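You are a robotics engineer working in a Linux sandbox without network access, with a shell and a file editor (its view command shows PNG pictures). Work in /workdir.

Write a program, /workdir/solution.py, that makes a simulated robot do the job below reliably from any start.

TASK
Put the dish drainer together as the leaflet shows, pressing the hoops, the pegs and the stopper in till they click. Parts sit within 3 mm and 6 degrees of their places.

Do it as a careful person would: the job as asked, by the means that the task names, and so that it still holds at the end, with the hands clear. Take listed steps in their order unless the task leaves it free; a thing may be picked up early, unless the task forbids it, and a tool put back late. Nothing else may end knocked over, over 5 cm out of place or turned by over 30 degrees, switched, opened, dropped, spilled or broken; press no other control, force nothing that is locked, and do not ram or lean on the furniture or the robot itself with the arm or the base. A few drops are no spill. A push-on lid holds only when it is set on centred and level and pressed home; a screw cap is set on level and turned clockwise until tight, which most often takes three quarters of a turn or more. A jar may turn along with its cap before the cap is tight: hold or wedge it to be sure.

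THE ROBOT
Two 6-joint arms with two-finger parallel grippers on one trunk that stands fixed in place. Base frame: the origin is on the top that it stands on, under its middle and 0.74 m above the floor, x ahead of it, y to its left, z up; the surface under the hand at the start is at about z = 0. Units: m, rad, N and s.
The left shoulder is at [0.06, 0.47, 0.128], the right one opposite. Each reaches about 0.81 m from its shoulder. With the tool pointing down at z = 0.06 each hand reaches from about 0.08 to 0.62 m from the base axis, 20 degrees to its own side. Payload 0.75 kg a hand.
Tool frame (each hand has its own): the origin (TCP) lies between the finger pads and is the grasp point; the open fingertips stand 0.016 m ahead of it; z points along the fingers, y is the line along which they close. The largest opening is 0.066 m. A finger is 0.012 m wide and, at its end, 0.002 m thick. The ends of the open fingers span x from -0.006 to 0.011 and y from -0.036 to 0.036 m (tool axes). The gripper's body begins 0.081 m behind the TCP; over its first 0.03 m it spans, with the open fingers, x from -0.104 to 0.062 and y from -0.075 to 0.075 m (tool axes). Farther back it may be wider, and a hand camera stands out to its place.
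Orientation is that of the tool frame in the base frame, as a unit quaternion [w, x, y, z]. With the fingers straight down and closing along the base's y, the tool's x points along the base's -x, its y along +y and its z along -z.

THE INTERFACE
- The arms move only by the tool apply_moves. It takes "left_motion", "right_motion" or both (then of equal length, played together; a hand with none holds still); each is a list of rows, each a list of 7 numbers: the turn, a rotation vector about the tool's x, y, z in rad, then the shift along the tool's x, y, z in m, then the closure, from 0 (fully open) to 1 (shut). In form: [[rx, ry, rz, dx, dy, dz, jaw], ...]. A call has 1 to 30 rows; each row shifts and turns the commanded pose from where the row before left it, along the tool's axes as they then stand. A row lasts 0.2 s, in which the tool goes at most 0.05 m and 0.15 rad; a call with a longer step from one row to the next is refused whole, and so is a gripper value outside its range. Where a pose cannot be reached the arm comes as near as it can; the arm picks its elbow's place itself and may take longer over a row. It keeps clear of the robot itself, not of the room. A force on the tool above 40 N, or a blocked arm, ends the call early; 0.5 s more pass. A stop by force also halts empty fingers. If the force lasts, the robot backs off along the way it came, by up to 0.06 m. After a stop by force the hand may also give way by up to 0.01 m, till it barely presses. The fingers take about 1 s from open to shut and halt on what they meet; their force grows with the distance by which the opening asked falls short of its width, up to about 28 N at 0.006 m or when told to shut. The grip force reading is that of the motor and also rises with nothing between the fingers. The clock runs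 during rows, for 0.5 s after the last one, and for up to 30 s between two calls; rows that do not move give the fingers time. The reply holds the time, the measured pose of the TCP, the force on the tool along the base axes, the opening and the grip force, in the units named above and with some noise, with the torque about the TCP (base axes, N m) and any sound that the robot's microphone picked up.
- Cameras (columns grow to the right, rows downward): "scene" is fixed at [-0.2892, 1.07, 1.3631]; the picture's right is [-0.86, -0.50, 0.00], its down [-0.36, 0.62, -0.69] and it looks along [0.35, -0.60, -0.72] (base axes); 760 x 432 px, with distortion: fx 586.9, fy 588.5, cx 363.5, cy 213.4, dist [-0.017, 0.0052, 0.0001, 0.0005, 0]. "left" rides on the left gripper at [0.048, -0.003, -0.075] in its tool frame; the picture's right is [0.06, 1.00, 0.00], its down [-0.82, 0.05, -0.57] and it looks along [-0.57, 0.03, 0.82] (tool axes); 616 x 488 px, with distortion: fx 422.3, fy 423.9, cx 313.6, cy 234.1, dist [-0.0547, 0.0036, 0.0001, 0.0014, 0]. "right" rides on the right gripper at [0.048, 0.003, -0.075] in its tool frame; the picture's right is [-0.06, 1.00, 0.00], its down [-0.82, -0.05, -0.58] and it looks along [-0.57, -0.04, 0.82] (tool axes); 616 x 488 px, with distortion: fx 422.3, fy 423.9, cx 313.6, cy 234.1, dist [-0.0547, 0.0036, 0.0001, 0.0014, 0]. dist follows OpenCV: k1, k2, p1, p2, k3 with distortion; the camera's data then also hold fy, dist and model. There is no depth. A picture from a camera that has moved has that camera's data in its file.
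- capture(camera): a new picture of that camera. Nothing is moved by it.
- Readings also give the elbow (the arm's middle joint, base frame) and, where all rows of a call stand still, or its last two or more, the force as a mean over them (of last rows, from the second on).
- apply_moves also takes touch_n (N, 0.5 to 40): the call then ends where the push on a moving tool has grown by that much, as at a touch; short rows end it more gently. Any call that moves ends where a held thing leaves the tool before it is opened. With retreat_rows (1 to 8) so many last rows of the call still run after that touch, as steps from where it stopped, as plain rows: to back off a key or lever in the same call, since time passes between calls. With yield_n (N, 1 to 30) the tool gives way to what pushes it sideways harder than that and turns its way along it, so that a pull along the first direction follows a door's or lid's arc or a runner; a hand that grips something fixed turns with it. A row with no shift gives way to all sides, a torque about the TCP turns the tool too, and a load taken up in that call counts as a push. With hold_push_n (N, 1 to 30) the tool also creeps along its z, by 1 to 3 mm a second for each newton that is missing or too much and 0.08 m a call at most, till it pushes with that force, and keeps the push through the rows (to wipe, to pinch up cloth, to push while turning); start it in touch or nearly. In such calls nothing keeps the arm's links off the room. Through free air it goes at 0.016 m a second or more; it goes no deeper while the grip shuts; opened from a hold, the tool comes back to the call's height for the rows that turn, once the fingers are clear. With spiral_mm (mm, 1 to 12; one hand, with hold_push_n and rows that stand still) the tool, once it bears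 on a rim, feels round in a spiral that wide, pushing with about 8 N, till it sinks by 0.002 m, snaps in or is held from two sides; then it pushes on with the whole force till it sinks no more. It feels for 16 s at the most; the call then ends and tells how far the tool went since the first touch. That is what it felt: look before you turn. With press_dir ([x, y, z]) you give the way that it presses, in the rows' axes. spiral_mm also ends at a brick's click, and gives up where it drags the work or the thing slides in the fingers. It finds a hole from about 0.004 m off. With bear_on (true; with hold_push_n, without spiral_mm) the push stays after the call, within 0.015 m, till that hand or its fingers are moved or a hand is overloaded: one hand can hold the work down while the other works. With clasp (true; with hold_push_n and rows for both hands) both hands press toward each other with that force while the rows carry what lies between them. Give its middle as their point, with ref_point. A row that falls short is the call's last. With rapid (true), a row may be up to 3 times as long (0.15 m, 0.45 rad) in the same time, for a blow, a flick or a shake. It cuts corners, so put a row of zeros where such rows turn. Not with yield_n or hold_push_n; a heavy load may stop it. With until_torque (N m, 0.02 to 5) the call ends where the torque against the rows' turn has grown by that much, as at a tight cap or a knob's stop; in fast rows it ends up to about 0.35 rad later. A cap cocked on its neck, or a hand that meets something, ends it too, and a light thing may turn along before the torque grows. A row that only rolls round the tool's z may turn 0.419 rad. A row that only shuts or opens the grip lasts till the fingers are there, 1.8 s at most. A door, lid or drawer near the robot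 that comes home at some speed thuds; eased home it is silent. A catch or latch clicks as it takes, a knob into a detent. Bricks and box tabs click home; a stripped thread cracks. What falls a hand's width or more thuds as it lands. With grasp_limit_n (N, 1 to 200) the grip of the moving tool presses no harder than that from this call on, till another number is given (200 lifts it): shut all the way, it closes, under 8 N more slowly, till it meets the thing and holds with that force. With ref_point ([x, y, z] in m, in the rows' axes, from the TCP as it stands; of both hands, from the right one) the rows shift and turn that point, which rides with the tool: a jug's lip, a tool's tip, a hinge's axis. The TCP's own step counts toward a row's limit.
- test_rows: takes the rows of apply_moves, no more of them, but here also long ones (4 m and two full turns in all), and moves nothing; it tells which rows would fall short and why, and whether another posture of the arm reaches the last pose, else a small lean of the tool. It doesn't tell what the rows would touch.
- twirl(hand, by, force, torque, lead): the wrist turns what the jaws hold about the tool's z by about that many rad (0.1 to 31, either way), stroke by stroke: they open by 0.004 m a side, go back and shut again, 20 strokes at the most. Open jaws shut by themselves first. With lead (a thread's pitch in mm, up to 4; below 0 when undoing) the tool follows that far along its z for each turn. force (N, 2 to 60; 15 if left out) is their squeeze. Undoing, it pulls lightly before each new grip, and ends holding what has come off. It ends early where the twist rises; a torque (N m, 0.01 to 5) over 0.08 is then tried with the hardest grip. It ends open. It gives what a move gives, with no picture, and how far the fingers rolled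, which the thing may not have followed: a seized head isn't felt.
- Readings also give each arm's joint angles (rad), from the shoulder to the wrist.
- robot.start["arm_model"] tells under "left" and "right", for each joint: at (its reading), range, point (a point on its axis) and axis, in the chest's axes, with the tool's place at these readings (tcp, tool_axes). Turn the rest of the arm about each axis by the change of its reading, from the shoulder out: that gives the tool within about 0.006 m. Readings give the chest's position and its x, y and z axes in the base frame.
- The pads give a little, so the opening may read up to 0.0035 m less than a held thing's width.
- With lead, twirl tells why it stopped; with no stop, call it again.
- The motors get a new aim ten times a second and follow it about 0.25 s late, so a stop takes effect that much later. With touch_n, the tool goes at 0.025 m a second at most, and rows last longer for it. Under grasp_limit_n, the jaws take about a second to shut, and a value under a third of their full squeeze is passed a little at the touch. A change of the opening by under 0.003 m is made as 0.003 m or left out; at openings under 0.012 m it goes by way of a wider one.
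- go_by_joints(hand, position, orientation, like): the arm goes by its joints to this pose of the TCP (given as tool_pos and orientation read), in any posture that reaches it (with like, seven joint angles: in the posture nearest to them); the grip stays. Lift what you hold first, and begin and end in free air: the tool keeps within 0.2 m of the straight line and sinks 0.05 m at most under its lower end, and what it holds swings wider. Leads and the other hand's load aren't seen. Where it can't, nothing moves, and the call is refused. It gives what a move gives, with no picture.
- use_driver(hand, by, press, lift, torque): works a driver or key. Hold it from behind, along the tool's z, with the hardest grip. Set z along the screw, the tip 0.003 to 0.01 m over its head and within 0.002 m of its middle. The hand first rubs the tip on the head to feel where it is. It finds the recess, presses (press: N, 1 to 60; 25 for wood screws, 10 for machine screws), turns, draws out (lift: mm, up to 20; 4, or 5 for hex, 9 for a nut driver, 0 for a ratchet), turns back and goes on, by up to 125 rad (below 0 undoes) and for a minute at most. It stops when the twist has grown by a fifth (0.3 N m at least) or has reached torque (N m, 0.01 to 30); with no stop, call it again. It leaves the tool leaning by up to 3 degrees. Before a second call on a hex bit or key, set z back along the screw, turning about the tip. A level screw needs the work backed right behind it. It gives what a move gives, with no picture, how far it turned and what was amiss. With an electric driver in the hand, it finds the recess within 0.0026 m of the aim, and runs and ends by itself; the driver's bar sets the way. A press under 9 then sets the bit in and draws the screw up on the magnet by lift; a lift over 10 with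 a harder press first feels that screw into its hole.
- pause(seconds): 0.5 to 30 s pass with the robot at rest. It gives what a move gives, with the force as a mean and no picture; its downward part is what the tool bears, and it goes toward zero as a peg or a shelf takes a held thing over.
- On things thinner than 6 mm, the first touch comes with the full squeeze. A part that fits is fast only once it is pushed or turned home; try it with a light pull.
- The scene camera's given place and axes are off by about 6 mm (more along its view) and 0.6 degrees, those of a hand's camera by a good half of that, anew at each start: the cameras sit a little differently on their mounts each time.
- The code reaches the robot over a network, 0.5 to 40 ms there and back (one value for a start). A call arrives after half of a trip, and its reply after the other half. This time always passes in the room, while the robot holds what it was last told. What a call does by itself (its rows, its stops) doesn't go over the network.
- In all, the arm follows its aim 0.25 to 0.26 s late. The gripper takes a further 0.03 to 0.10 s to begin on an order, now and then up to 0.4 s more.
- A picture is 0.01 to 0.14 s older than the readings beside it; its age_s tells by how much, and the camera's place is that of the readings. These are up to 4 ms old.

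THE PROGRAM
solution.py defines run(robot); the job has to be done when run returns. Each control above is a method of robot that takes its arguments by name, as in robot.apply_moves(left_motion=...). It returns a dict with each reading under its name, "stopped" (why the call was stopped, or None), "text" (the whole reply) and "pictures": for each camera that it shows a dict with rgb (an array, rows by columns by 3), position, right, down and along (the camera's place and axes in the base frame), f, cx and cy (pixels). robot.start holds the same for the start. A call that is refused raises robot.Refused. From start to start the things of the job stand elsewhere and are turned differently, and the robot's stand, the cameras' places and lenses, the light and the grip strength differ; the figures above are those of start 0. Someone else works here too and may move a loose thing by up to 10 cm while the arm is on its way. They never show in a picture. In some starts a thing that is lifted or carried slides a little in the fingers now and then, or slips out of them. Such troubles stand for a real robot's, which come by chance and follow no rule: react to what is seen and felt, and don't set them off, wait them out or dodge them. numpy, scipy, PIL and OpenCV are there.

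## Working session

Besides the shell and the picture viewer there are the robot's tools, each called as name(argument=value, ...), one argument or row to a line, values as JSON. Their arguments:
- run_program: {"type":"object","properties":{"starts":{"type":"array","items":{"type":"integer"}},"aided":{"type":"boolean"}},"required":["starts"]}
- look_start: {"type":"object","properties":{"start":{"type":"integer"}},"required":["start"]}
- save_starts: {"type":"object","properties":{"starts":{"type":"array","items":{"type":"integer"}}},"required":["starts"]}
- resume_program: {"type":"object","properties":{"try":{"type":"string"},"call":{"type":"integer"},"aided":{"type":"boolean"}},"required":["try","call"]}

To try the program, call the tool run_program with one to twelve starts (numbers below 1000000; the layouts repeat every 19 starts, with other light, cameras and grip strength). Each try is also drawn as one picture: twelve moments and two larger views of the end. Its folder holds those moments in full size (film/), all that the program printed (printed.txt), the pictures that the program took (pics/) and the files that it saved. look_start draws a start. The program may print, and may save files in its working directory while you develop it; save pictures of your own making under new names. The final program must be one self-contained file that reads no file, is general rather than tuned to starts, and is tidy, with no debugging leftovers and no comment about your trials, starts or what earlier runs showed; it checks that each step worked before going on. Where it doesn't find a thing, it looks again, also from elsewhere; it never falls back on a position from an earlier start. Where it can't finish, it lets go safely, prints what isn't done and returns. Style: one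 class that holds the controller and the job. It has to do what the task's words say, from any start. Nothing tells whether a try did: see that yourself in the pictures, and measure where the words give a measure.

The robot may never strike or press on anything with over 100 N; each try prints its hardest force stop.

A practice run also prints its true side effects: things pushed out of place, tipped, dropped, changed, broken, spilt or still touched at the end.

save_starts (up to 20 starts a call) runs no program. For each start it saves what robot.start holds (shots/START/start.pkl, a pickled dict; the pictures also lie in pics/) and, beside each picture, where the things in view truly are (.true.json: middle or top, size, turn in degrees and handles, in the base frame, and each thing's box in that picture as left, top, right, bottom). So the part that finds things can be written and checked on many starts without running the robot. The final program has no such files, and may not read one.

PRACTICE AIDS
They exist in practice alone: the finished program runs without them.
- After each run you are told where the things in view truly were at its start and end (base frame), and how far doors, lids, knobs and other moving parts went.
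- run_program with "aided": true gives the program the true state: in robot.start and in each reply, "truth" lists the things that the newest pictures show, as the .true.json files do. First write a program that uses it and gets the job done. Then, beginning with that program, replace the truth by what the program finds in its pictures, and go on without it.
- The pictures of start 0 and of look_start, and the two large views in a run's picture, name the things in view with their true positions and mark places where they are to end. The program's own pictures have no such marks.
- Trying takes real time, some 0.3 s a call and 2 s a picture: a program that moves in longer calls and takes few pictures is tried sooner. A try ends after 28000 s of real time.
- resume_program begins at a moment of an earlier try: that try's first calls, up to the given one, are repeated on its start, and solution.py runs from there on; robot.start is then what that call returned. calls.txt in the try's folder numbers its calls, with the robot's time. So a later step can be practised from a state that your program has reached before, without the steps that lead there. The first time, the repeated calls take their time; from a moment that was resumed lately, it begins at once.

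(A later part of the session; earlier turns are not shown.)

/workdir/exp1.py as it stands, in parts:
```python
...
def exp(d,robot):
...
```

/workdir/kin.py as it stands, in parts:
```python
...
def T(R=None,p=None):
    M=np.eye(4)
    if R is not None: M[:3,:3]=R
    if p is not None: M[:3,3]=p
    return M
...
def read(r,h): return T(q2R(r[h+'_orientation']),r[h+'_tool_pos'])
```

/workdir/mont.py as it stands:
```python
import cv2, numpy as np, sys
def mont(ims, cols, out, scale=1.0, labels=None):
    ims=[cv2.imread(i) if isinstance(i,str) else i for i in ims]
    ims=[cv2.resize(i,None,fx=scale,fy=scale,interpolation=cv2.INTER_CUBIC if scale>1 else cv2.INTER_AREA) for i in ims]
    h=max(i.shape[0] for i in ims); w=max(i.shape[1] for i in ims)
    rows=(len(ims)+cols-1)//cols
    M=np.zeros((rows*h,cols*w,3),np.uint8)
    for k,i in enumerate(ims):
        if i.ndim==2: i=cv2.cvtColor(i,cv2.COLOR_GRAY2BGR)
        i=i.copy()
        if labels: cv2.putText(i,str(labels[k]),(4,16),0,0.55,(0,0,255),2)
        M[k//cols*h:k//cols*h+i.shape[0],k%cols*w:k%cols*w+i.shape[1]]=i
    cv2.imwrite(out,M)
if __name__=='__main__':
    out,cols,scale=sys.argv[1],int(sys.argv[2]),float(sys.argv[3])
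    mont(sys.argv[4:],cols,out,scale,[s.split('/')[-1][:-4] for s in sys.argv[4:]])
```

View /workdir/v/a.png

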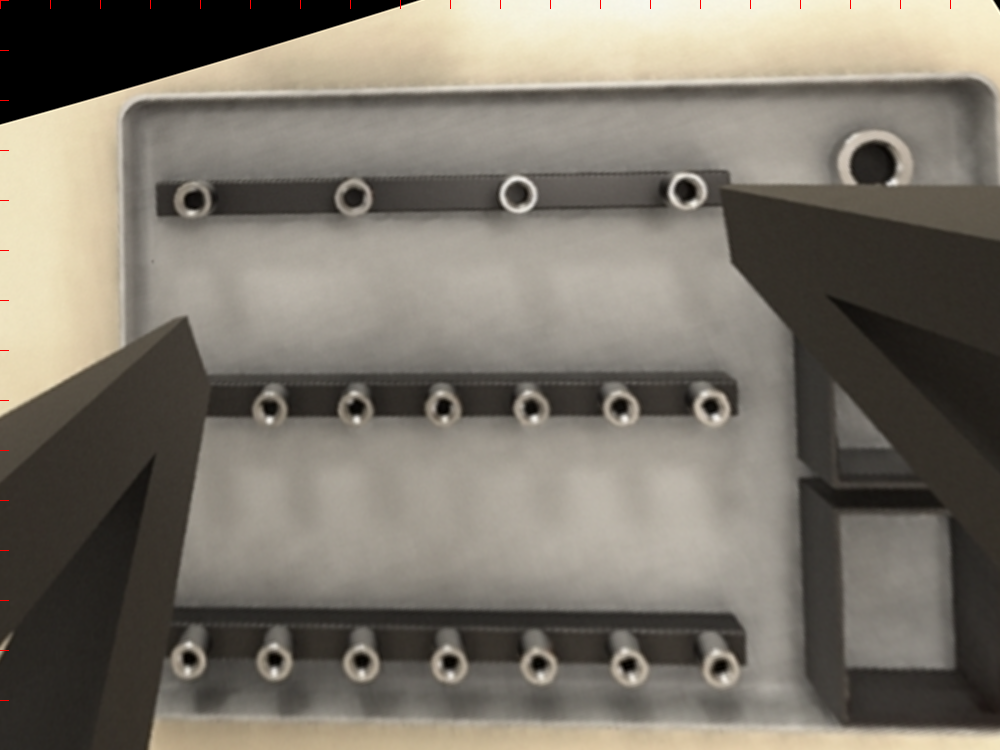

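View /workdir/v/b.png

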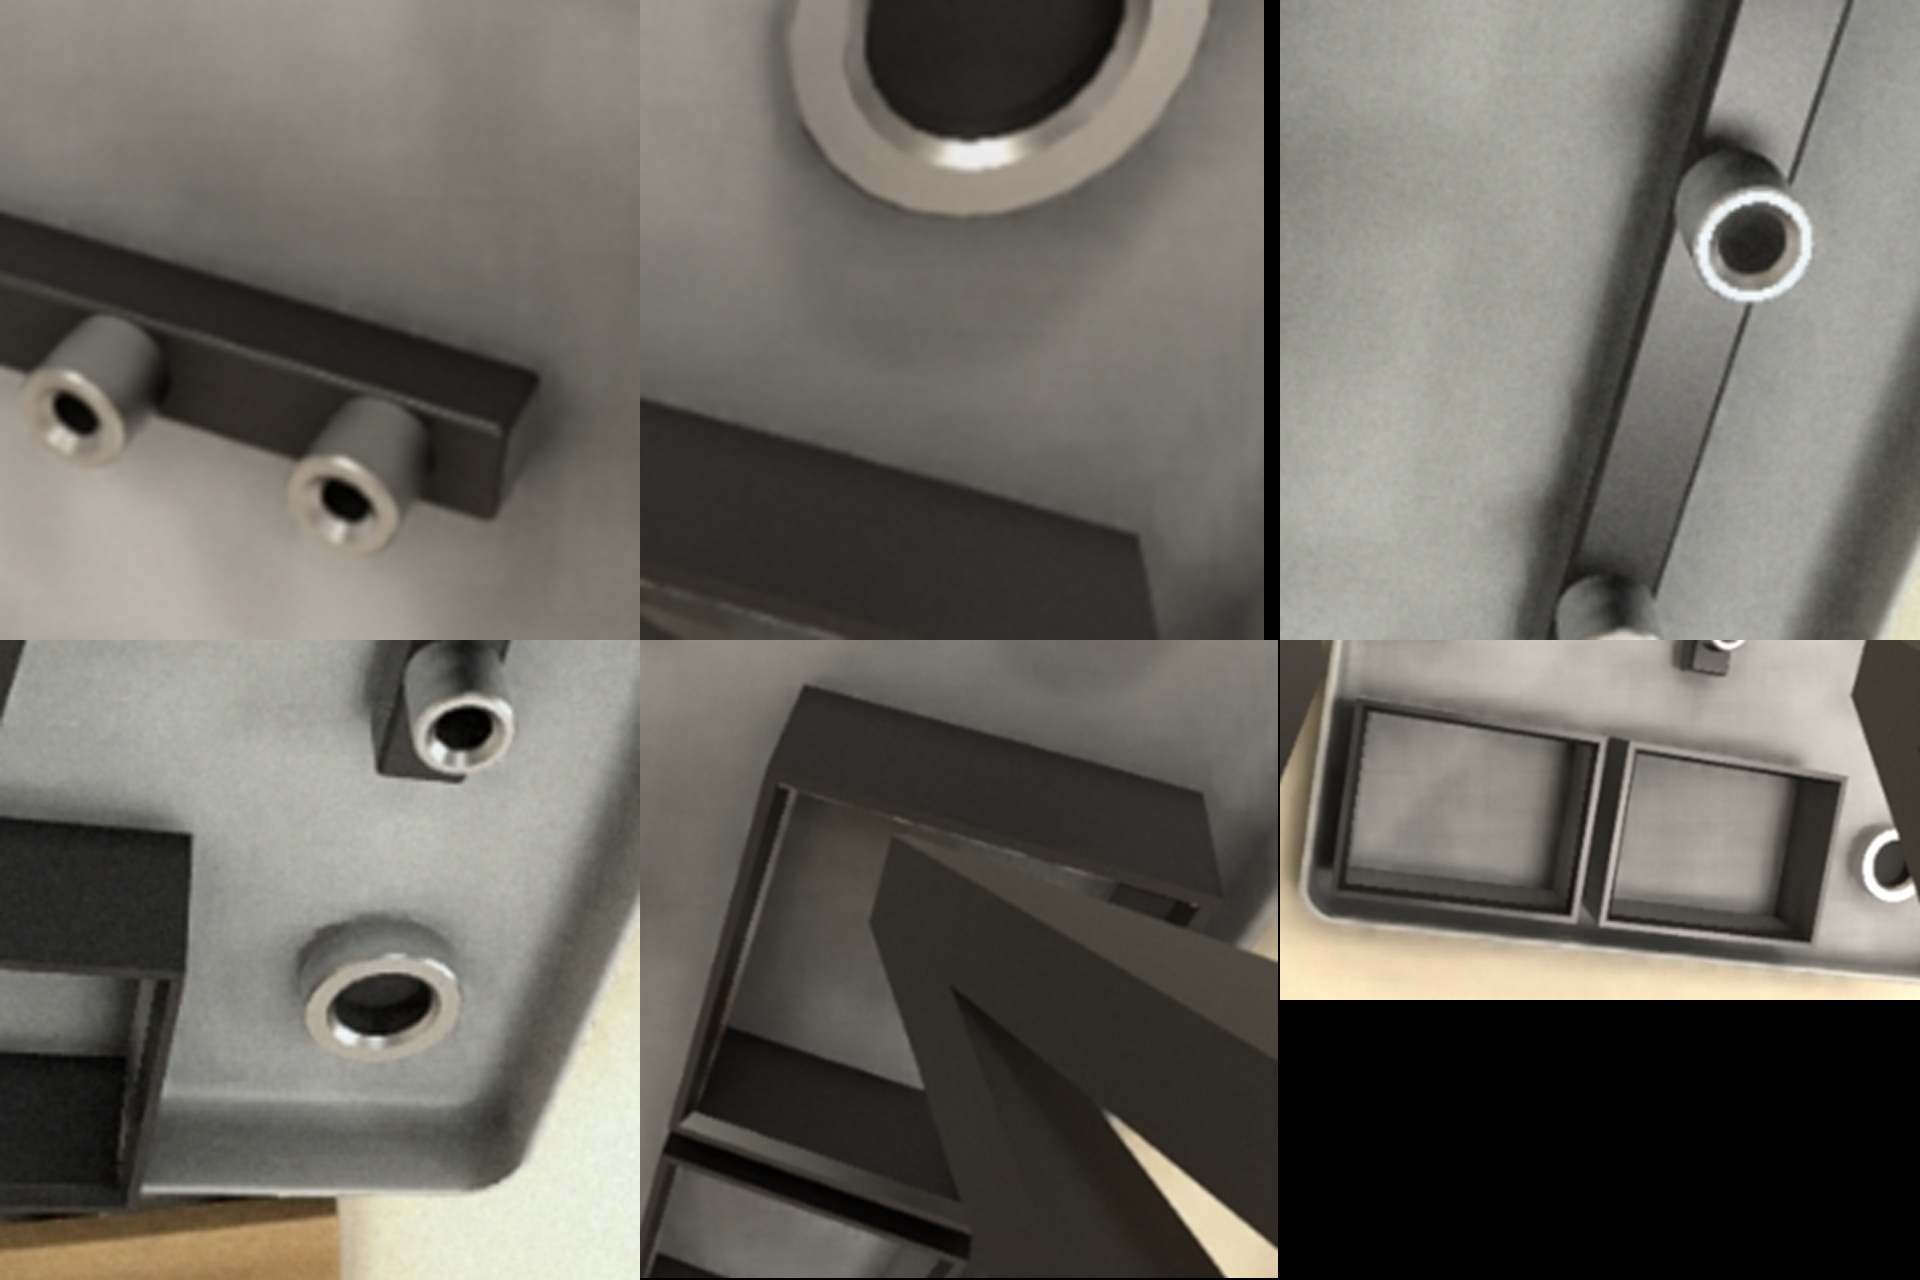

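```bash
cd /workdir; mkdir -p src; cat > src/a_geo.py <<'EOF'
import itertools

import cv2
import numpy as np
from scipy.spatial.transform import Rotation

MM = 1e-3
DEG = np.pi / 180
EX, EY, EZ = np.eye(3)
DOWN = np.diag([-1.0, 1.0, -1.0])


# ---------------------------------------------------------------- geometry

def unit(v):
    return v / np.maximum(np.linalg.norm(v, axis=-1, keepdims=True), 1e-12)


def rot(v):
    """Rotation matrix of a rotation vector."""
    return cv2.Rodrigues(np.array(v, float))[0]


def rotvec(R):
    return Rotation.from_matrix(R).as_rotvec()


def pose(R=None, p=None):
    M = np.eye(4)
    if R is not None:
        M[:3, :3] = R
    if p is not None:
        M[:3, 3] = p
    return M


def shift(x=0.0, y=0.0, z=0.0):
    return pose(p=(x, y, z))


def flat(x, y, yaw, z=0.0):
    """Pose of a thing that stands upright."""
    return pose(rot(EZ * yaw), (x, y, z))


def inv(M):
    return pose(M[:3, :3].T, -M[:3, :3].T @ M[:3, 3])


def at(M, P):
    return np.asarray(P, float) @ M[:3, :3].T + M[:3, 3]


def yaw_of(M):
    return np.arctan2(M[1, 0] - M[0, 1], M[0, 0] + M[1, 1])


def tilt_of(M):
    return np.arccos(np.clip(M[2, 2], -1, 1))


def wrap(a, period=2 * np.pi):
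    return (a + period / 2) % period - period / 2


def nudge(M, d):
    """M moved by d[:3] and turned about its origin by d[3:], both in the outer axes."""
    return pose(rot(d[3:]) @ M[:3, :3], M[:3, 3] + d[:3])


def gap(A, B):
    """The nudge that takes B to A."""
    return np.r_[A[:3, 3] - B[:3, 3], rotvec(A[:3, :3] @ B[:3, :3].T)]


def turn_onto(a, b):
    """Smallest rotation that takes direction a to direction b."""
    c = np.cross(a, b)
    return rot(unit(c) * np.arctan2(np.linalg.norm(c), np.dot(a, b)))
EOF
cat > src/b_shape.py <<'EOF'


# ---------------------------------------------------------------- shapes and pictures

GREY, BLUE, RED, TEAL, ORANGE = range(5)
TINTS = np.array([[0.3, 0.45, 0.25], [-0.3, 0.2, 1.1], [1.0, -0.9, -0.1],
                  [-1.3, 0.6, 0.7], [1.1, -0.7, -0.4]], np.float32)


class Shape:
    """Edges and solids of a rigid thing in its own frame.

    An edge point has a tangent, a side on which the picture is brighter in the
    edge's tint (zero if that is unknown) and a group name.
    """

    def __init__(self):
        self.edges = np.zeros((0, 11))
        self.groups = np.zeros(0, "U8")
        self.boxes = np.zeros((0, 6))
        self.tubes = np.zeros((0, 7))

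    def _add(self, P, tangent, bright, tint, group, radius=0.0):
        rows = np.zeros((len(P), 11))
        rows[:, :3], rows[:, 3:6], rows[:, 6:9] = P, tangent, bright
        rows[:, 9], rows[:, 10] = tint, radius
        self.edges = np.vstack([self.edges, rows])
        self.groups = np.r_[self.groups, [group] * len(P)]

    def line(self, a, b, n, bright=(0, 0, 0), tint=GREY, group=""):
        a, b = np.array(a, float), np.array(b, float)
        self._add(a + np.outer((np.arange(n) + 0.5) / n, b - a), unit(b - a), bright, tint, group)

    def ring(self, centre, radius, n, inside=0, tint=GREY, group=""):
        a = (np.arange(n) + 0.5) * 2 * np.pi / n
        out = np.c_[np.cos(a), np.sin(a), 0 * a]
        self._add(centre + radius * out, np.cross(EZ, out), -inside * out, tint, group)

    def rod(self, a, b, radius, n, inside=0, tint=GREY, group="", solid=True):
        """A round bar, seen by its two outlines."""
        a, b = np.array(a, float), np.array(b, float)
        P = a + np.outer((np.arange(n) + 0.5) / max(n, 1), b - a)
        for side in (1, -1):
            self._add(P, side * unit(b - a), (inside, 0, 0), tint, group, radius)
        if solid:
            self.tubes = np.vstack([self.tubes, np.r_[a, b, radius]])

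    def box(self, lo, hi):
        self.boxes = np.vstack([self.boxes, np.r_[np.minimum(lo, hi), np.maximum(lo, hi)]])

    def frame(self, half, z, n, inside=0, tint=GREY, group="", centre=(0, 0), cut=0.0):
        """A level rectangle, less `cut` at each corner."""
        c = np.array([centre[0], centre[1], z])
        for k, s in itertools.product((0, 1), (1, -1)):
            out, along = s * np.eye(3)[k], np.eye(3)[1 - k] * (half[1 - k] - cut)
            self.line(c + out * half[k] - along, c + out * half[k] + along, n[1 - k],
                      -inside * out, tint, group)

    def seen_from(self, eye):
        """Edge points, tangents and bright sides for an eye given in the shape's frame."""
        P, tangent, bright = self.edges[:, :3].copy(), self.edges[:, 3:6], self.edges[:, 6:9].copy()
        k = self.edges[:, 10] > 0
        w = eye - P[k]
        w -= np.sum(w * tangent[k], 1, keepdims=True) * tangent[k]
        radius = self.edges[k, 10:11]
        ratio = np.minimum(radius / np.linalg.norm(w, axis=1, keepdims=True), 0.99)
        out = ratio * unit(w) + np.sqrt(1 - ratio ** 2) * np.cross(tangent[k], unit(w))
        P[k] += radius * out
        bright[k] = -bright[k, :1] * out
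        return P, tangent, bright

    def hides(self, eye, P, grow=-0.4 * MM):
        """Which of the points P the shape's solids hide from the eye."""
        D = P - eye
        D = np.where(np.abs(D) < 1e-9, 1e-9, D)
        hidden = np.zeros(len(P), bool)
        if len(self.boxes):
            t0 = (self.boxes[None, :, :3] - grow - eye) / D[:, None]
            t1 = (self.boxes[None, :, 3:] + grow - eye) / D[:, None]
            near, far = np.minimum(t0, t1).max(2), np.maximum(t0, t1).min(2)
            hidden |= ((near < far) & (near < 1) & (far > 0)).any(1)
        if len(self.tubes):
            a, axis = self.tubes[:, :3], self.tubes[:, 3:6] - self.tubes[:, :3]
            length, axis = np.linalg.norm(axis, axis=1), unit(axis)
            e = eye - a
            ea, da = np.sum(e * axis, 1), D @ axis.T
            da = np.where(np.abs(da) < 1e-9, 1e-9, da)
            A = np.maximum(np.sum(D * D, 1)[:, None] - da ** 2, 1e-14)
            B = D @ e.T - da * ea
            disc = B * B - A * (np.sum(e * e, 1) - ea ** 2 - (self.tubes[:, 6] + grow) ** 2)
            root = np.sqrt(np.maximum(disc, 0))
            t0, t1 = (-grow - ea) / da, (length + grow - ea) / da
            near = np.maximum((-B - root) / A, np.minimum(t0, t1))
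            far = np.minimum((-B + root) / A, np.maximum(t0, t1))
            hidden |= ((disc > 0) & (near < far) & (near < 1) & (far > 0)).any(1)
        return hidden
EOF
cat > fit0.py <<'EOF'
exec(open('src/a_geo.py').read()); exec(open('src/b_shape.py').read())
class View:
    def __init__(self,p):
        self.p=p; self.rgb=p['rgb']; self.h,self.w=self.rgb.shape[:2]
        f=cv2.GaussianBlur(self.rgb.astype(np.float32),(0,0),0.7)
        self.ch=np.ascontiguousarray((f@TINTS.T).transpose(2,0,1))
        U,_,V=np.linalg.svd(np.c_[p['right'],p['down'],p['along']]); self.read=pose(U@V,p['position'])
        self.free=np.ones((self.h,self.w),bool)
    def project(self,Pc):
        p=self.p; z=np.maximum(Pc[...,2],1e-3); x=Pc[...,0]/z; y=Pc[...,1]/z; k1,k2,p1,p2,k3=p['dist']; r2=np.minimum(x*x+y*y,3); g=1+r2*(k1+r2*(k2+r2*k3))
        return np.stack([p['f']*(x*g+2*p1*x*y+p2*(r2+2*x*x))+p['cx'],p['fy']*(y*g+p1*(r2+2*y*y)+2*p2*x*y)+p['cy']],-1)
    def samples(self,S,M,others=(),margin=3):
        eye=inv(M)[:3,3]; P,t,b=S.seen_from(eye); Pc=at(M,P); uv=self.project(Pc)
        ok=(Pc[:,2]>0.02)&(uv[:,0]>margin)&(uv[:,0]<self.w-1-margin)&(uv[:,1]>margin)&(uv[:,1]<self.h-1-margin)
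        k=np.flatnonzero(ok); k=k[self.free[uv[k,1].astype(int),uv[k,0].astype(int)]]
        k=k[~S.hides(eye,P[k])]
        for S2,M2 in others: 
            I=inv(M2); k=k[~S2.hides(I[:3,3],at(I,Pc[k]),1*MM)]
        R=M[:3,:3]; tt=self.project(Pc[k]+1e-4*t[k]@R.T)-uv[k]; n=unit(tt)@np.array([[0,1],[-1,0]])
        bb=np.sum((self.project(Pc[k]+1e-4*b[k]@R.T)-uv[k])*n,1)
        n*=np.where(bb<0,-1,1)[:,None]
        return k,Pc[k],uv[k],n,np.abs(bb)>1e-9
    def measure(self,S,k,uv,n,signed,reach):
        s=np.arange(-reach-1.5,reach+1.6,0.5); t=n@np.array([[0,1],[-1,0]])
        G=(uv[:,None,None]+s[None,None,:,None]*n[:,None,None]+np.array([-1.,0,1])[None,:,None,None]*t[:,None,None]).astype(np.float32)
        prof=np.zeros((len(k),len(s)),np.float32); tint=S.edges[k,9].astype(int)
        for c in np.unique(tint):
            m=tint==c; g=G[m].reshape(-1,len(s),2)
            prof[m]=cv2.remap(self.ch[c],g,None,cv2.INTER_CUBIC,borderMode=cv2.BORDER_REPLICATE).reshape(-1,3,len(s)).mean(1)
        g=prof[:,2:]-prof[:,:-2]; g=np.where(signed[:,None],g,np.abs(g)); s=s[1:-1]
        mid=g[:,1:-1]; peak=(mid>=g[:,:-2])&(mid>g[:,2:])&(mid>1.5)
        sc=np.where(peak,np.minimum(mid,12+0.15*mid)*np.exp(-0.5*(s[1:-1]/(0.7*reach))**2),0); j=sc.argmax(1); i=np.arange(len(k))
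        a,b,c=g[i,j],g[i,j+1],g[i,j+2]; d=s[j+1]+0.25*(a-c)/np.minimum(a-2*b+c,-1e-6)
        return np.where(sc[i,j]>0,d,0),np.where(sc[i,j]>0,b,0)
    def jac(self,Pc,uv,n,o):
        Jp=np.stack([np.sum((self.project(Pc+1e-5*e)-uv)*n,1)/1e-5 for e in np.eye(3)],1)
        return np.c_[Jp,np.cross(Pc-o,Jp)]
    def fit(self,S,M,info=None,M0=None,reaches=(10,7,5,3,2,2),others=()):
        M0=M if M0 is None else M0; info=np.diag([1e2]*3+[1e1]*3) if info is None else info
        for reach in reaches:
            k,Pc,uv,n,sg=self.samples(S,M,others)
            if len(k)<6: return M,0,0,None
            d,st=self.measure(S,k,uv,n,sg,reach); J=self.jac(Pc,uv,n,M[:3,3]); w0=np.minimum(st/10,1)**2; x=np.zeros(6); e=gap(M0,M)
            for c in (0.6*reach,0.35*reach,0.2*reach,0.2*reach):
                w=w0/(1+((d-J@x)/c)**2)**2; H=J.T@(J*w[:,None]); x=np.linalg.solve(H+info,J.T@(w*d)+info@e)
            M=nudge(M,x)
        r=d-J@x; good=(st>2.5)&(np.abs(r)<1)
        self.lastfit=(k,uv,n,d,w,r,st)
        return M,good.mean(),good.sum(),H
    def coarse(self,S,M,span=70,rolls=(-6,-3,0,3,6),scales=(0.95,1,1.05),others=()):
        k,Pc,uv,n,sg=self.samples(S,M,others,margin=-0*span); q=2
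        g=cv2.GaussianBlur(self.ch[0],(0,0),1.2); gx=cv2.Sobel(g,cv2.CV_32F,1,0)/8; gy=cv2.Sobel(g,cv2.CV_32F,0,1)/8; mag=np.hypot(gx,gy)
        maps=[]; pad=span//q+30
        for o in range(16):
            c=(gx*np.cos(o*np.pi/8)+gy*np.sin(o*np.pi/8))/(mag+1e-3); r=np.maximum(c,0)**6*mag/(mag+5)*self.free
            r=cv2.GaussianBlur(r.astype(np.float32),(0,0),2.0)[::q,::q]; maps.append(np.pad(r-r.mean(),pad))
        best=[];sp=span//q; c0=uv.mean(0)
        for a in rolls:
            for s in scales:
                R2=rot(EZ*a*DEG)[:2,:2]; u2=(uv-c0)@R2.T*s+c0; n2=n@R2.T; ob=np.round(np.arctan2(n2[:,1],n2[:,0])/(np.pi/8)).astype(int)%16
                acc=np.zeros((2*sp+1,2*sp+1),np.float32); ij=np.round(u2/q).astype(int)+pad
                for (x,y),o,sgn in zip(ij,ob,sg):
                    if not sgn or x<sp or y<sp: continue
                    w=maps[o][y-sp:y+sp+1,x-sp:x+sp+1]
                    if w.shape==acc.shape: acc+=w
                y,x=np.unravel_index(acc.argmax(),acc.shape); best.append((acc.max(),u2+q*np.array([x-sp,y-sp])))
        best.sort(key=lambda b:-b[0]); out=[]
        for sc,u2 in best[:3]:
            Mx=M
            for it in range(3):
                P2=at(Mx@inv(M),Pc); u=self.project(P2); J=np.vstack([self.jac(P2,u,np.tile(e,(len(u),1)),np.zeros(3)) for e in np.eye(2)]); r=(u2-u).T.ravel()
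                x=np.linalg.solve(J.T@J/len(u)+np.diag([1/0.003**2]*3+[1/0.05**2]*3),J.T@r/len(u)-0); Mx=pose(rot(x[3:]),x[:3])@Mx
            out.append(Mx)
        return out
    def draw(self,S,M,im=None,z=2,others=(),col=(0,255,0)):
        if im is None: im=cv2.resize(self.rgb[:,:,::-1],None,fx=z,fy=z,interpolation=cv2.INTER_CUBIC)
        k,Pc,uv,n,sg=self.samples(S,M,others)
        for u,m in zip(uv,n):
            t=np.array([-m[1],m[0]])*1.0; a=((u-t+0.5)*z-0.5)*16; b=((u+t+0.5)*z-0.5)*16
            cv2.line(im,tuple(a.astype(int).tolist()),tuple(b.astype(int).tolist()),col,1,cv2.LINE_AA,4)
        return im
def open_mask(v):
    m=np.ones((v.h,v.w),np.uint8)
    if v.p['cam']=='left':
        cv2.fillPoly(m,[np.array([[0,170],[180,128],[192,180],[70,488],[0,488]]),np.array([[616,200],[460,142],[437,192],[535,488],[616,488]])],0)
    else:
        cv2.fillPoly(m,[np.array([[0,215],[172,152],[192,200],[90,488],[0,488]]),np.array([[616,175],[455,138],[440,190],[552,488],[616,488]])],0)
    v.free=m>0
BASE0=dict(pu=-0.146,pp=0.066,pv=0.084,hu=-0.150,hp=0.035,hv1=0.0,hv2=-0.102,sz=0.030,pz=0.030,hr=0.0032,pr=0.0043,hR=0.007,pR=0.0075,hc=0.002,pc=0.0015,
  rw=0.007,rz=0.016,fz=0.004,re=0.012,pe=0.015,du=0.127,dv=0.097,dz=0.014,dr=0.0095,dR=0.0145,dc=0.0015,ku=0.129,kv1=0.018,kv2=-0.072,ka=0.031,kb=0.040,kw=0.003,kz=0.036,
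  ru=0.18,rv=0.13,rimz=0.02)
def base_shape(g):
    g=type('G',(),g); S=Shape()
    for v,u0,p,n,r,R,z,c,e in ((g.pv,g.pu,g.pp,4,g.pr,g.pR,g.pz,g.pc,g.pe),(g.hv1,g.hu,g.hp,7,g.hr,g.hR,g.sz,g.hc,g.re),(g.hv2,g.hu,g.hp,7,g.hr,g.hR,g.sz,g.hc,g.re)):
        a,b=u0-e,u0+p*(n-1)+e
        S.box((a,v-g.rw,0),(b,v+g.rw,g.rz))
        S.frame(((b-a)/2,g.rw),g.rz,(30,2),-1,group='railtop',centre=((a+b)/2,v),cut=0.001)
        S.frame(((b-a)/2,g.rw),g.fz,(30,2),-1,group='railfoot',centre=((a+b)/2,v),cut=0.001)
        for i in range(n):
            u=u0+p*i
            S.rod((u,v,g.rz),(u,v,z-c-0.0005),R,0); S.ring((u,v,z-c),r,12,-1,group='hole'); S.ring((u,v,z),R,16,1,group='ring')
    S.rod((g.du,g.dv,0),(g.du,g.dv,g.dz-g.dc-0.0005),g.dR,0); S.ring((g.du,g.dv,g.dz-g.dc),g.dr,20,-1,group='hole'); S.ring((g.du,g.dv,g.dz),g.dR,24,1,group='ring')
    for v in (g.kv1,g.kv2):
        for s in (1,-1):
            S.box((g.ku+s*g.ka,v-g.kb,0),(g.ku+s*(g.ka-g.kw),v+g.kb,g.kz-0.001)); S.box((g.ku-g.ka,v+s*g.kb,0),(g.ku+g.ka,v+s*(g.kb-g.kw),g.kz-0.001))
        S.frame((g.ka,g.kb),g.kz,(8,10),-1,group='ktop',centre=(g.ku,v),cut=0.002)
        S.frame((g.ka,g.kb),g.fz,(8,10),-1,group='kfoot',centre=(g.ku,v),cut=0.002)
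        S.frame((g.ka-g.kw,g.kb-g.kw),g.fz,(8,10),1,group='kin',centre=(g.ku,v),cut=0.002)
    S.frame((g.ru,g.rv),g.rimz,(30,22),-1,group='rim',cut=0.02)
    return S
EOF
cat > ba0.py <<'EOF'
from fit0 import *
import pickle
from mont import mont
L=pickle.load(open('runs/003_start6/log.pkl','rb'))
P=[p for p in L['pics'] if p['tag']=='base']
B=flat(.255,.068,83*DEG); S=base_shape(BASE0); Ms=[];ims=[]
for i,p in enumerate(P):
    v=View(p); open_mask(v); M0=inv(v.read)@B
    res=[v.fit(S,M,reaches=(14,10,7,5,4,3)) for M in v.coarse(S,M0)]
    M,fr,n,H=max(res,key=lambda r:r[2]); Ms.append(M); d=gap(B@inv(M),v.read)
    print(i,p['cam'],round(fr,2),n,np.round(d[:3]*1e3,1),np.round(d[3:]/DEG,1))
    if i%8==0: ims.append(v.draw(S,M,z=1))
pickle.dump(Ms,open('Ms.pkl','wb'))
mont(ims,3,'v/a.png')
EOF
time python3 ba0.py
```

```text
0 left 0.66 319 [-8.  -1.  -0.5] [-2.9  0.9  0.5]
1 left 0.5 203 [-6.1 -0.5  4.5] [-3.1  0.4  0.4]
2 left 0.43 185 [ 3.6 -4.   7.5] [-1.5  2.7  1.5]
3 left 0.49 195 [-1.8 -2.5  4. ] [-2.3  0.7  0.6]
4 left 0.68 594 [-8.9  0.   1.9] [-3.2  1.1 -1.2]
5 left 0.57 337 [-6.4 -2.1 -1.4] [-2.3  1.6  0.3]
6 left 0.56 356 [-5.8  1.3  1.4] [-2.9  1.7 -0.6]
7 left 0.51 311 [1.1 7.2 9.1] [-5.   0.1  0.6]
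8 left 0.46 249 [ 0.8 -2.3 12. ] [-2.6 -0.7  0.7]
9 left 0.58 292 [-7.3  1.1  3.8] [-3.3 -0.2  0.4]
10 left 0.67 571 [-8.8 -2.6  4.2] [-3.1  0.8 -0.2]
11 left 0.48 212 [-6.6  1.8 -1.5] [-2.7  2.7 -0.9]
12 left 0.44 234 [-4.1  2.1  4. ] [-4.2  2.2 -0.7]
13 left 0.61 184 [ 0.1 -2.2  5.9] [-2.6  1.3  0.6]
14 left 0.57 395 [-8.2  2.7  1.3] [-3.   1.9 -1.9]
15 left 0.41 179 [-4.5  8.6  0.2] [-6.7  1.   0.5]
16 left 0.42 190 [-6.5 -1.4  2.9] [-2.3  0.4  1.3]
17 left 0.72 391 [-7.5 -0.5 -0.7] [-3.1  1.3 -0.7]
18 left 0.59 280 [3.3 4.8 7.3] [-4.5  0.3  1. ]
19 left 0.72 469 [-7.6  2.3  1.7] [-3.4  1.1 -0.9]
20 left 0.76 347 [-8.3  2.9  2.2] [-3.1  1.3 -1.2]
21 left 0.69 447 [-6.4  1.  -3.1] [-3.9  1.7 -0.5]
22 right 0.61 450 [-6.6 -1.1  1.4] [-0.1 -1.  -3.4]
23 right 0.61 289 [-5.2 -7.4  5. ] [-0.6  1.3 -3.2]
24 right 0.43 166 [ 3.9 -8.4 -0.6] [-0.1  1.3 -2.3]
25 right 0.58 201 [ 26.6 -10.1  -4.7] [ 0.5  6.2 -3.2]
26 right 0.59 459 [-3.9 -3.1  8.7] [-0.6  0.2 -3.3]
27 right 0.46 288 [-1.4 -6.3  5.2] [-0.9 -0.2 -3. ]
28 right 0.5 285 [-2.9 -3.   9.6] [-2.2  0.6 -3.4]
29 right 0.61 365 [-5.1  0.5  1.9] [-0.  -0.8 -3.3]
30 right 0.76 435 [-5.1  2.1  2.8] [-1.  -0.5 -3.5]
31 right 0.67 433 [-7.7  2.1  3.1] [-0.5 -0.5 -3.4]
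32 right 0.5 325 [-6.2  0.4  6.3] [-1.8 -1.2 -3.3]
33 right 0.73 336 [-8.5 -1.9  5.5] [-0.5 -0.  -3.6]
34 right 0.77 150 [-0.1  6.6  4.2] [-1.9  0.4 -3.8]
35 right 0.48 325 [-1.1 -7.9  7.2] [-0.7  0.7 -3.1]
36 right 0.36 102 [13.4 -4.3  1.6] [-1.4  4.3 -1.1]
37 right 0.5 362 [ 0.4 -8.1  4.2] [-0.8  1.  -2.9]
38 right 0.61 507 [ 2.7 -5.1  9.3] [-1.1  1.3 -2.9]
39 right 0.6 226 [-5.3 -2.8  4.1] [ 0.1 -0.6 -3.3]
40 right 0.61 389 [-2.3 -2.   5.3] [-0.5  0.6 -2.6]
41 right 0.6 225 [-3.7  2.9  3.4] [-0.7 -0.2 -3.3]
42 right 0.67 482 [0.  0.6 4.1] [-0.  -0.2 -2.9]
43 right 0.45 196 [ 2.4 -4.5  1.9] [-0.8  1.9 -2.4]
real	0m8.708s
user	0m8.602s
sys	0m0.295s
```

View /workdir/v/a.png

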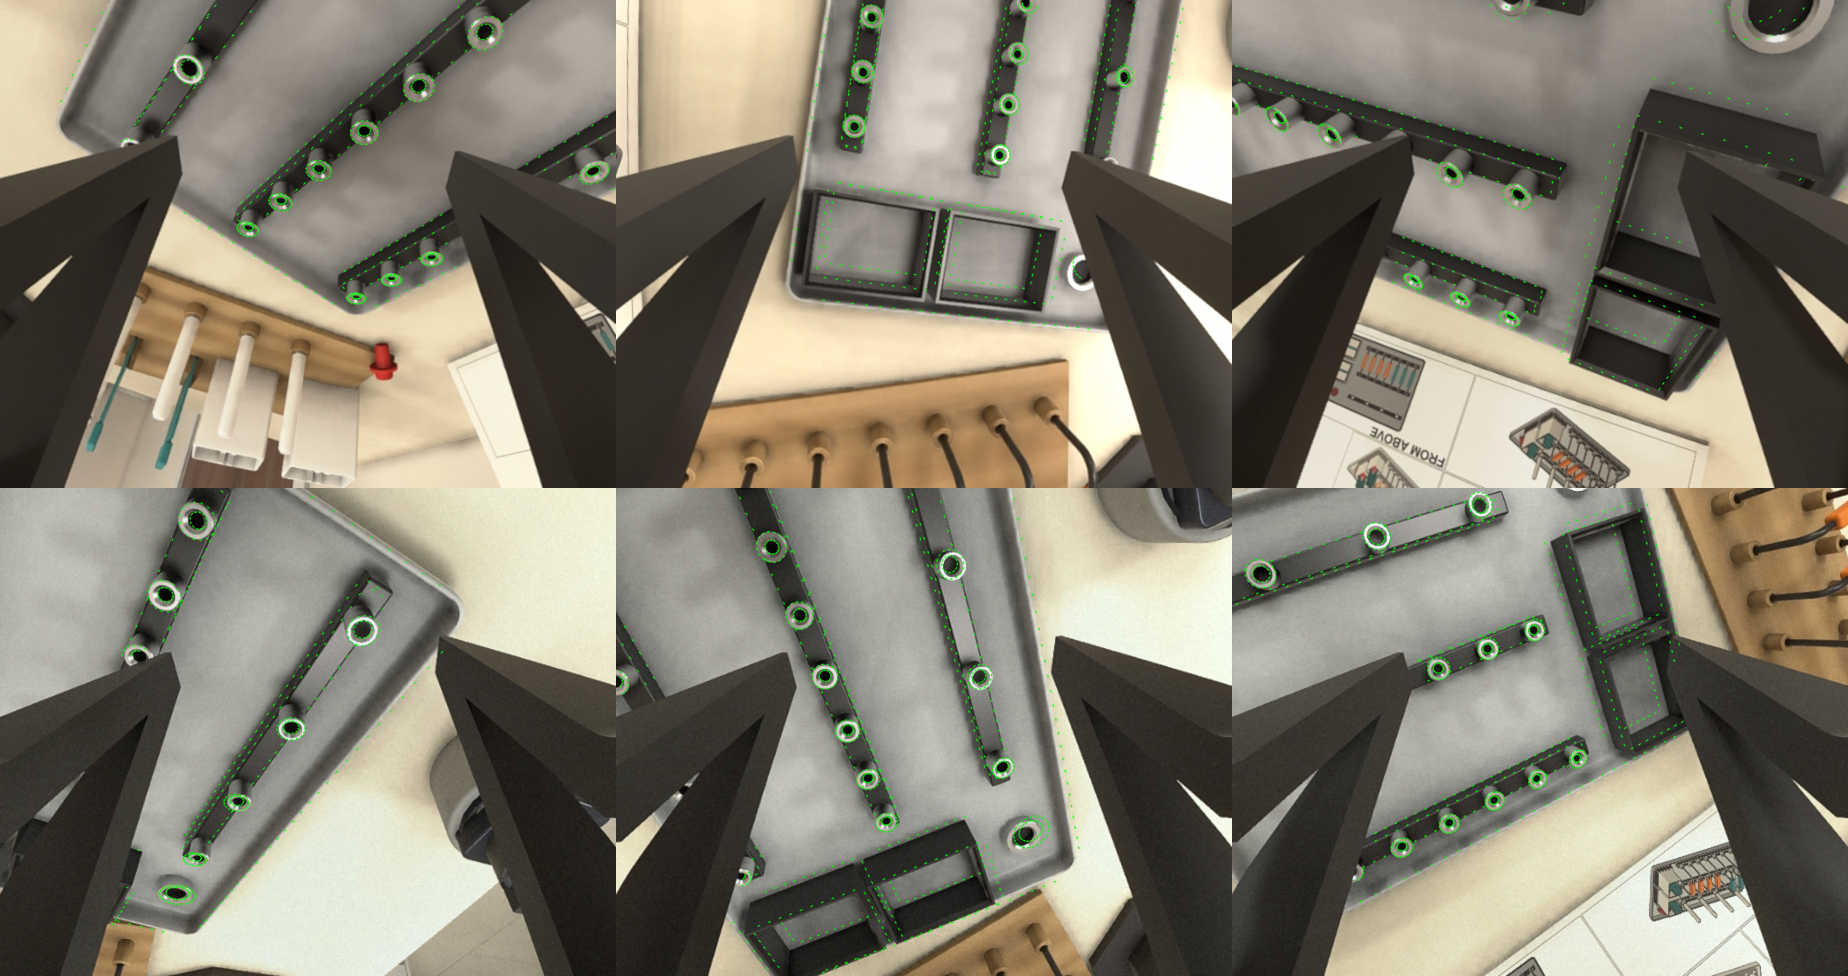

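```bash
cd /workdir; cat > ba.py <<'EOF'
from fit0 import *
def ba(views,Ms,shape,g,fixed=(),sched=(12,12,9,9,6,6,4,4,3,3,2,2),others=None,prior=0.004,pinfo=None):
    names=[k for k in g if k not in fixed]; g=dict(g); Ms=list(Ms)
    for reach in sched:
        S=shape(g); Sd=[shape({**g,k:g[k]+1e-5}) for k in names]; data=[]
        for i,(v,M) in enumerate(zip(views,Ms)):
            k,Pc,uv,n,sg=v.samples(S,M,others[i] if others else ()); d,st=v.measure(S,k,uv,n,sg,reach); J=v.jac(Pc,uv,n,M[:3,3]); eye=inv(M)[:3,3]
            Jg=np.stack([np.sum((v.project(at(M,s.seen_from(eye)[0][k]))-uv)*n,1)/1e-5 for s in Sd],1)
            data.append((d,np.minimum(st/10,1)**2,J,Jg,S.groups[k],st))
        xg=np.zeros(len(names)); xs=[np.zeros(6) for v in views]
        for c in (0.8*reach,0.5*reach,0.3*reach,0.3*reach):
            H=np.eye(len(names))/prior**2; b=np.zeros(len(names)); keep=[]
            for (d,w0,J,Jg,_,_),x in zip(data,xs):
                w=w0/(1+((d-J@x-Jg@xg)/c)**2)**2; A=np.linalg.inv(J.T@(J*w[:,None])+(np.diag([1e3]*3+[1e2]*3) if pinfo is None else pinfo)); Bm=J.T@(Jg*w[:,None]); bj=J.T@(w*d)
                H+=Jg.T@(Jg*w[:,None])-Bm.T@A@Bm; b+=Jg.T@(w*d)-Bm.T@A@bj; keep.append((A,Bm,bj))
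            xg=np.linalg.solve(H,b); xs=[A@(bj-Bm@xg) for A,Bm,bj in keep]
        Ms=[nudge(M,x) for M,x in zip(Ms,xs)]
        for k,x in zip(names,xg): g[k]+=x
    r=np.concatenate([d-J@x-Jg@xg for (d,w0,J,Jg,_,_),x in zip(data,xs)]); G=np.concatenate([D[4] for D in data]); st=np.concatenate([D[5] for D in data])
    for n in np.unique(G):
        m=(G==n); ok=m&(st>2.5)&(abs(r)<1); print(n,m.sum(),'inl %.2f'%(ok.sum()/m.sum()),'mean %.2f sd %.2f'%(r[ok].mean(),r[ok].std()),'st',np.median(st[ok]).round(1))
    sd=dict(zip(names,np.sqrt(np.diag(np.linalg.inv(H)))))
    print(' '.join('%s=%.2f'%(k,g[k]*1e3)+('(%.2f)'%(sd[k]*1e3) if k in sd and sd[k]>2e-4 else '') for k in g))
    return g,Ms
EOF
cat > ba1.py <<'EOF'
from ba import *
import pickle
from mont import mont
L=pickle.load(open('runs/003_start6/log.pkl','rb'))
P=[p for p in L['pics'] if p['tag']=='base']; V=[View(p) for p in P]; [open_mask(v) for v in V]
Ms=pickle.load(open('Ms.pkl','rb'))
g=dict(BASE0,ku=0.133,kv1=0.015,kv2=-0.075,rz=0.018,fz=0.006,ru0=0.,rv0=0.)
def sh(g):
    S=base_shape(g); m=S.groups=='rim'; S.edges[m,0]+=g['ru0']; S.edges[m,1]+=g['rv0']; return S
g,Ms=ba(V,Ms,sh,g,fixed=('hp','hv1','hu','sz'))
S=sh(g)
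Ms=[max([v.fit(S,M2) for M2 in [M]+v.coarse(S,M)],key=lambda r:r[2])[0] for v,M in zip(V,Ms)]
g,Ms=ba(V,Ms,sh,g,fixed=('hp','hv1','hu','sz'),sched=(8,6,4,3,2,2,2))
pickle.dump((g,Ms),open('Ms2.pkl','wb')); S=sh(g)
mont([V[i].draw(S,Ms[i],z=1.5) for i in (8,16,36,40)],2,'v/a.png')
EOF
time python3 ba1.py
```

```text
hole 5627 inl 0.86 mean -0.01 sd 0.32 st 49.3
kfoot 789 inl 0.73 mean 0.08 sd 0.30 st 30.4
kin 666 inl 0.87 mean 0.04 sd 0.29 st 27.6
ktop 1622 inl 0.54 mean -0.10 sd 0.52 st 22.6
railfoot 2411 inl 0.76 mean -0.06 sd 0.30 st 20.1
railtop 3975 inl 0.74 mean 0.12 sd 0.32 st 19.8
rim 1493 inl 0.95 mean -0.00 sd 0.30 st 25.0
ring 7455 inl 0.93 mean 0.01 sd 0.38 st 34.3
pu=-145.04 pp=66.04 pv=85.01 hu=-150.00 hp=35.00 hv1=0.00 hv2=-99.99 sz=30.00 pz=31.09 hr=3.07 pr=4.12 hR=6.91 pR=7.30 hc=1.26 pc=1.30 rw=7.44 rz=16.18 fz=4.59 re=14.97 pe=22.09 du=134.96 dv=93.02 dz=12.62 dr=9.03 dR=14.51 dc=1.43 ku=133.38 kv1=12.94 kv2=-77.29 ka=30.92 kb=39.49 kw=2.01 kz=35.34 ru=177.38 rv=127.29 rimz=21.31 ru0=-0.05 rv0=0.34
hole 5627 inl 0.86 mean -0.01 sd 0.32 st 49.4
kfoot 789 inl 0.73 mean 0.08 sd 0.30 st 30.3
kin 666 inl 0.87 mean 0.05 sd 0.28 st 27.6
ktop 1623 inl 0.54 mean -0.10 sd 0.52 st 21.8
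railfoot 2411 inl 0.76 mean -0.06 sd 0.30 st 20.1
railtop 3975 inl 0.74 mean 0.12 sd 0.32 st 19.7
rim 1493 inl 0.95 mean -0.00 sd 0.29 st 25.0
ring 7455 inl 0.93 mean 0.01 sd 0.38 st 34.4
pu=-145.05 pp=66.04 pv=85.01 hu=-150.00 hp=35.00 hv1=0.00 hv2=-99.99 sz=30.00 pz=31.10 hr=3.07 pr=4.12 hR=6.91 pR=7.30 hc=1.26 pc=1.31 rw=7.45 rz=16.18 fz=4.59 re=14.97 pe=22.09 du=134.96 dv=93.01 dz=12.63 dr=9.03 dR=14.51 dc=1.43 ku=133.38 kv1=12.93 kv2=-77.29 ka=30.92 kb=39.49 kw=2.01 kz=35.34 ru=177.38 rv=127.30 rimz=21.30 ru0=-0.05 rv0=0.34
real	0m19.523s
user	0m20.048s
sys	0m0.528s
```

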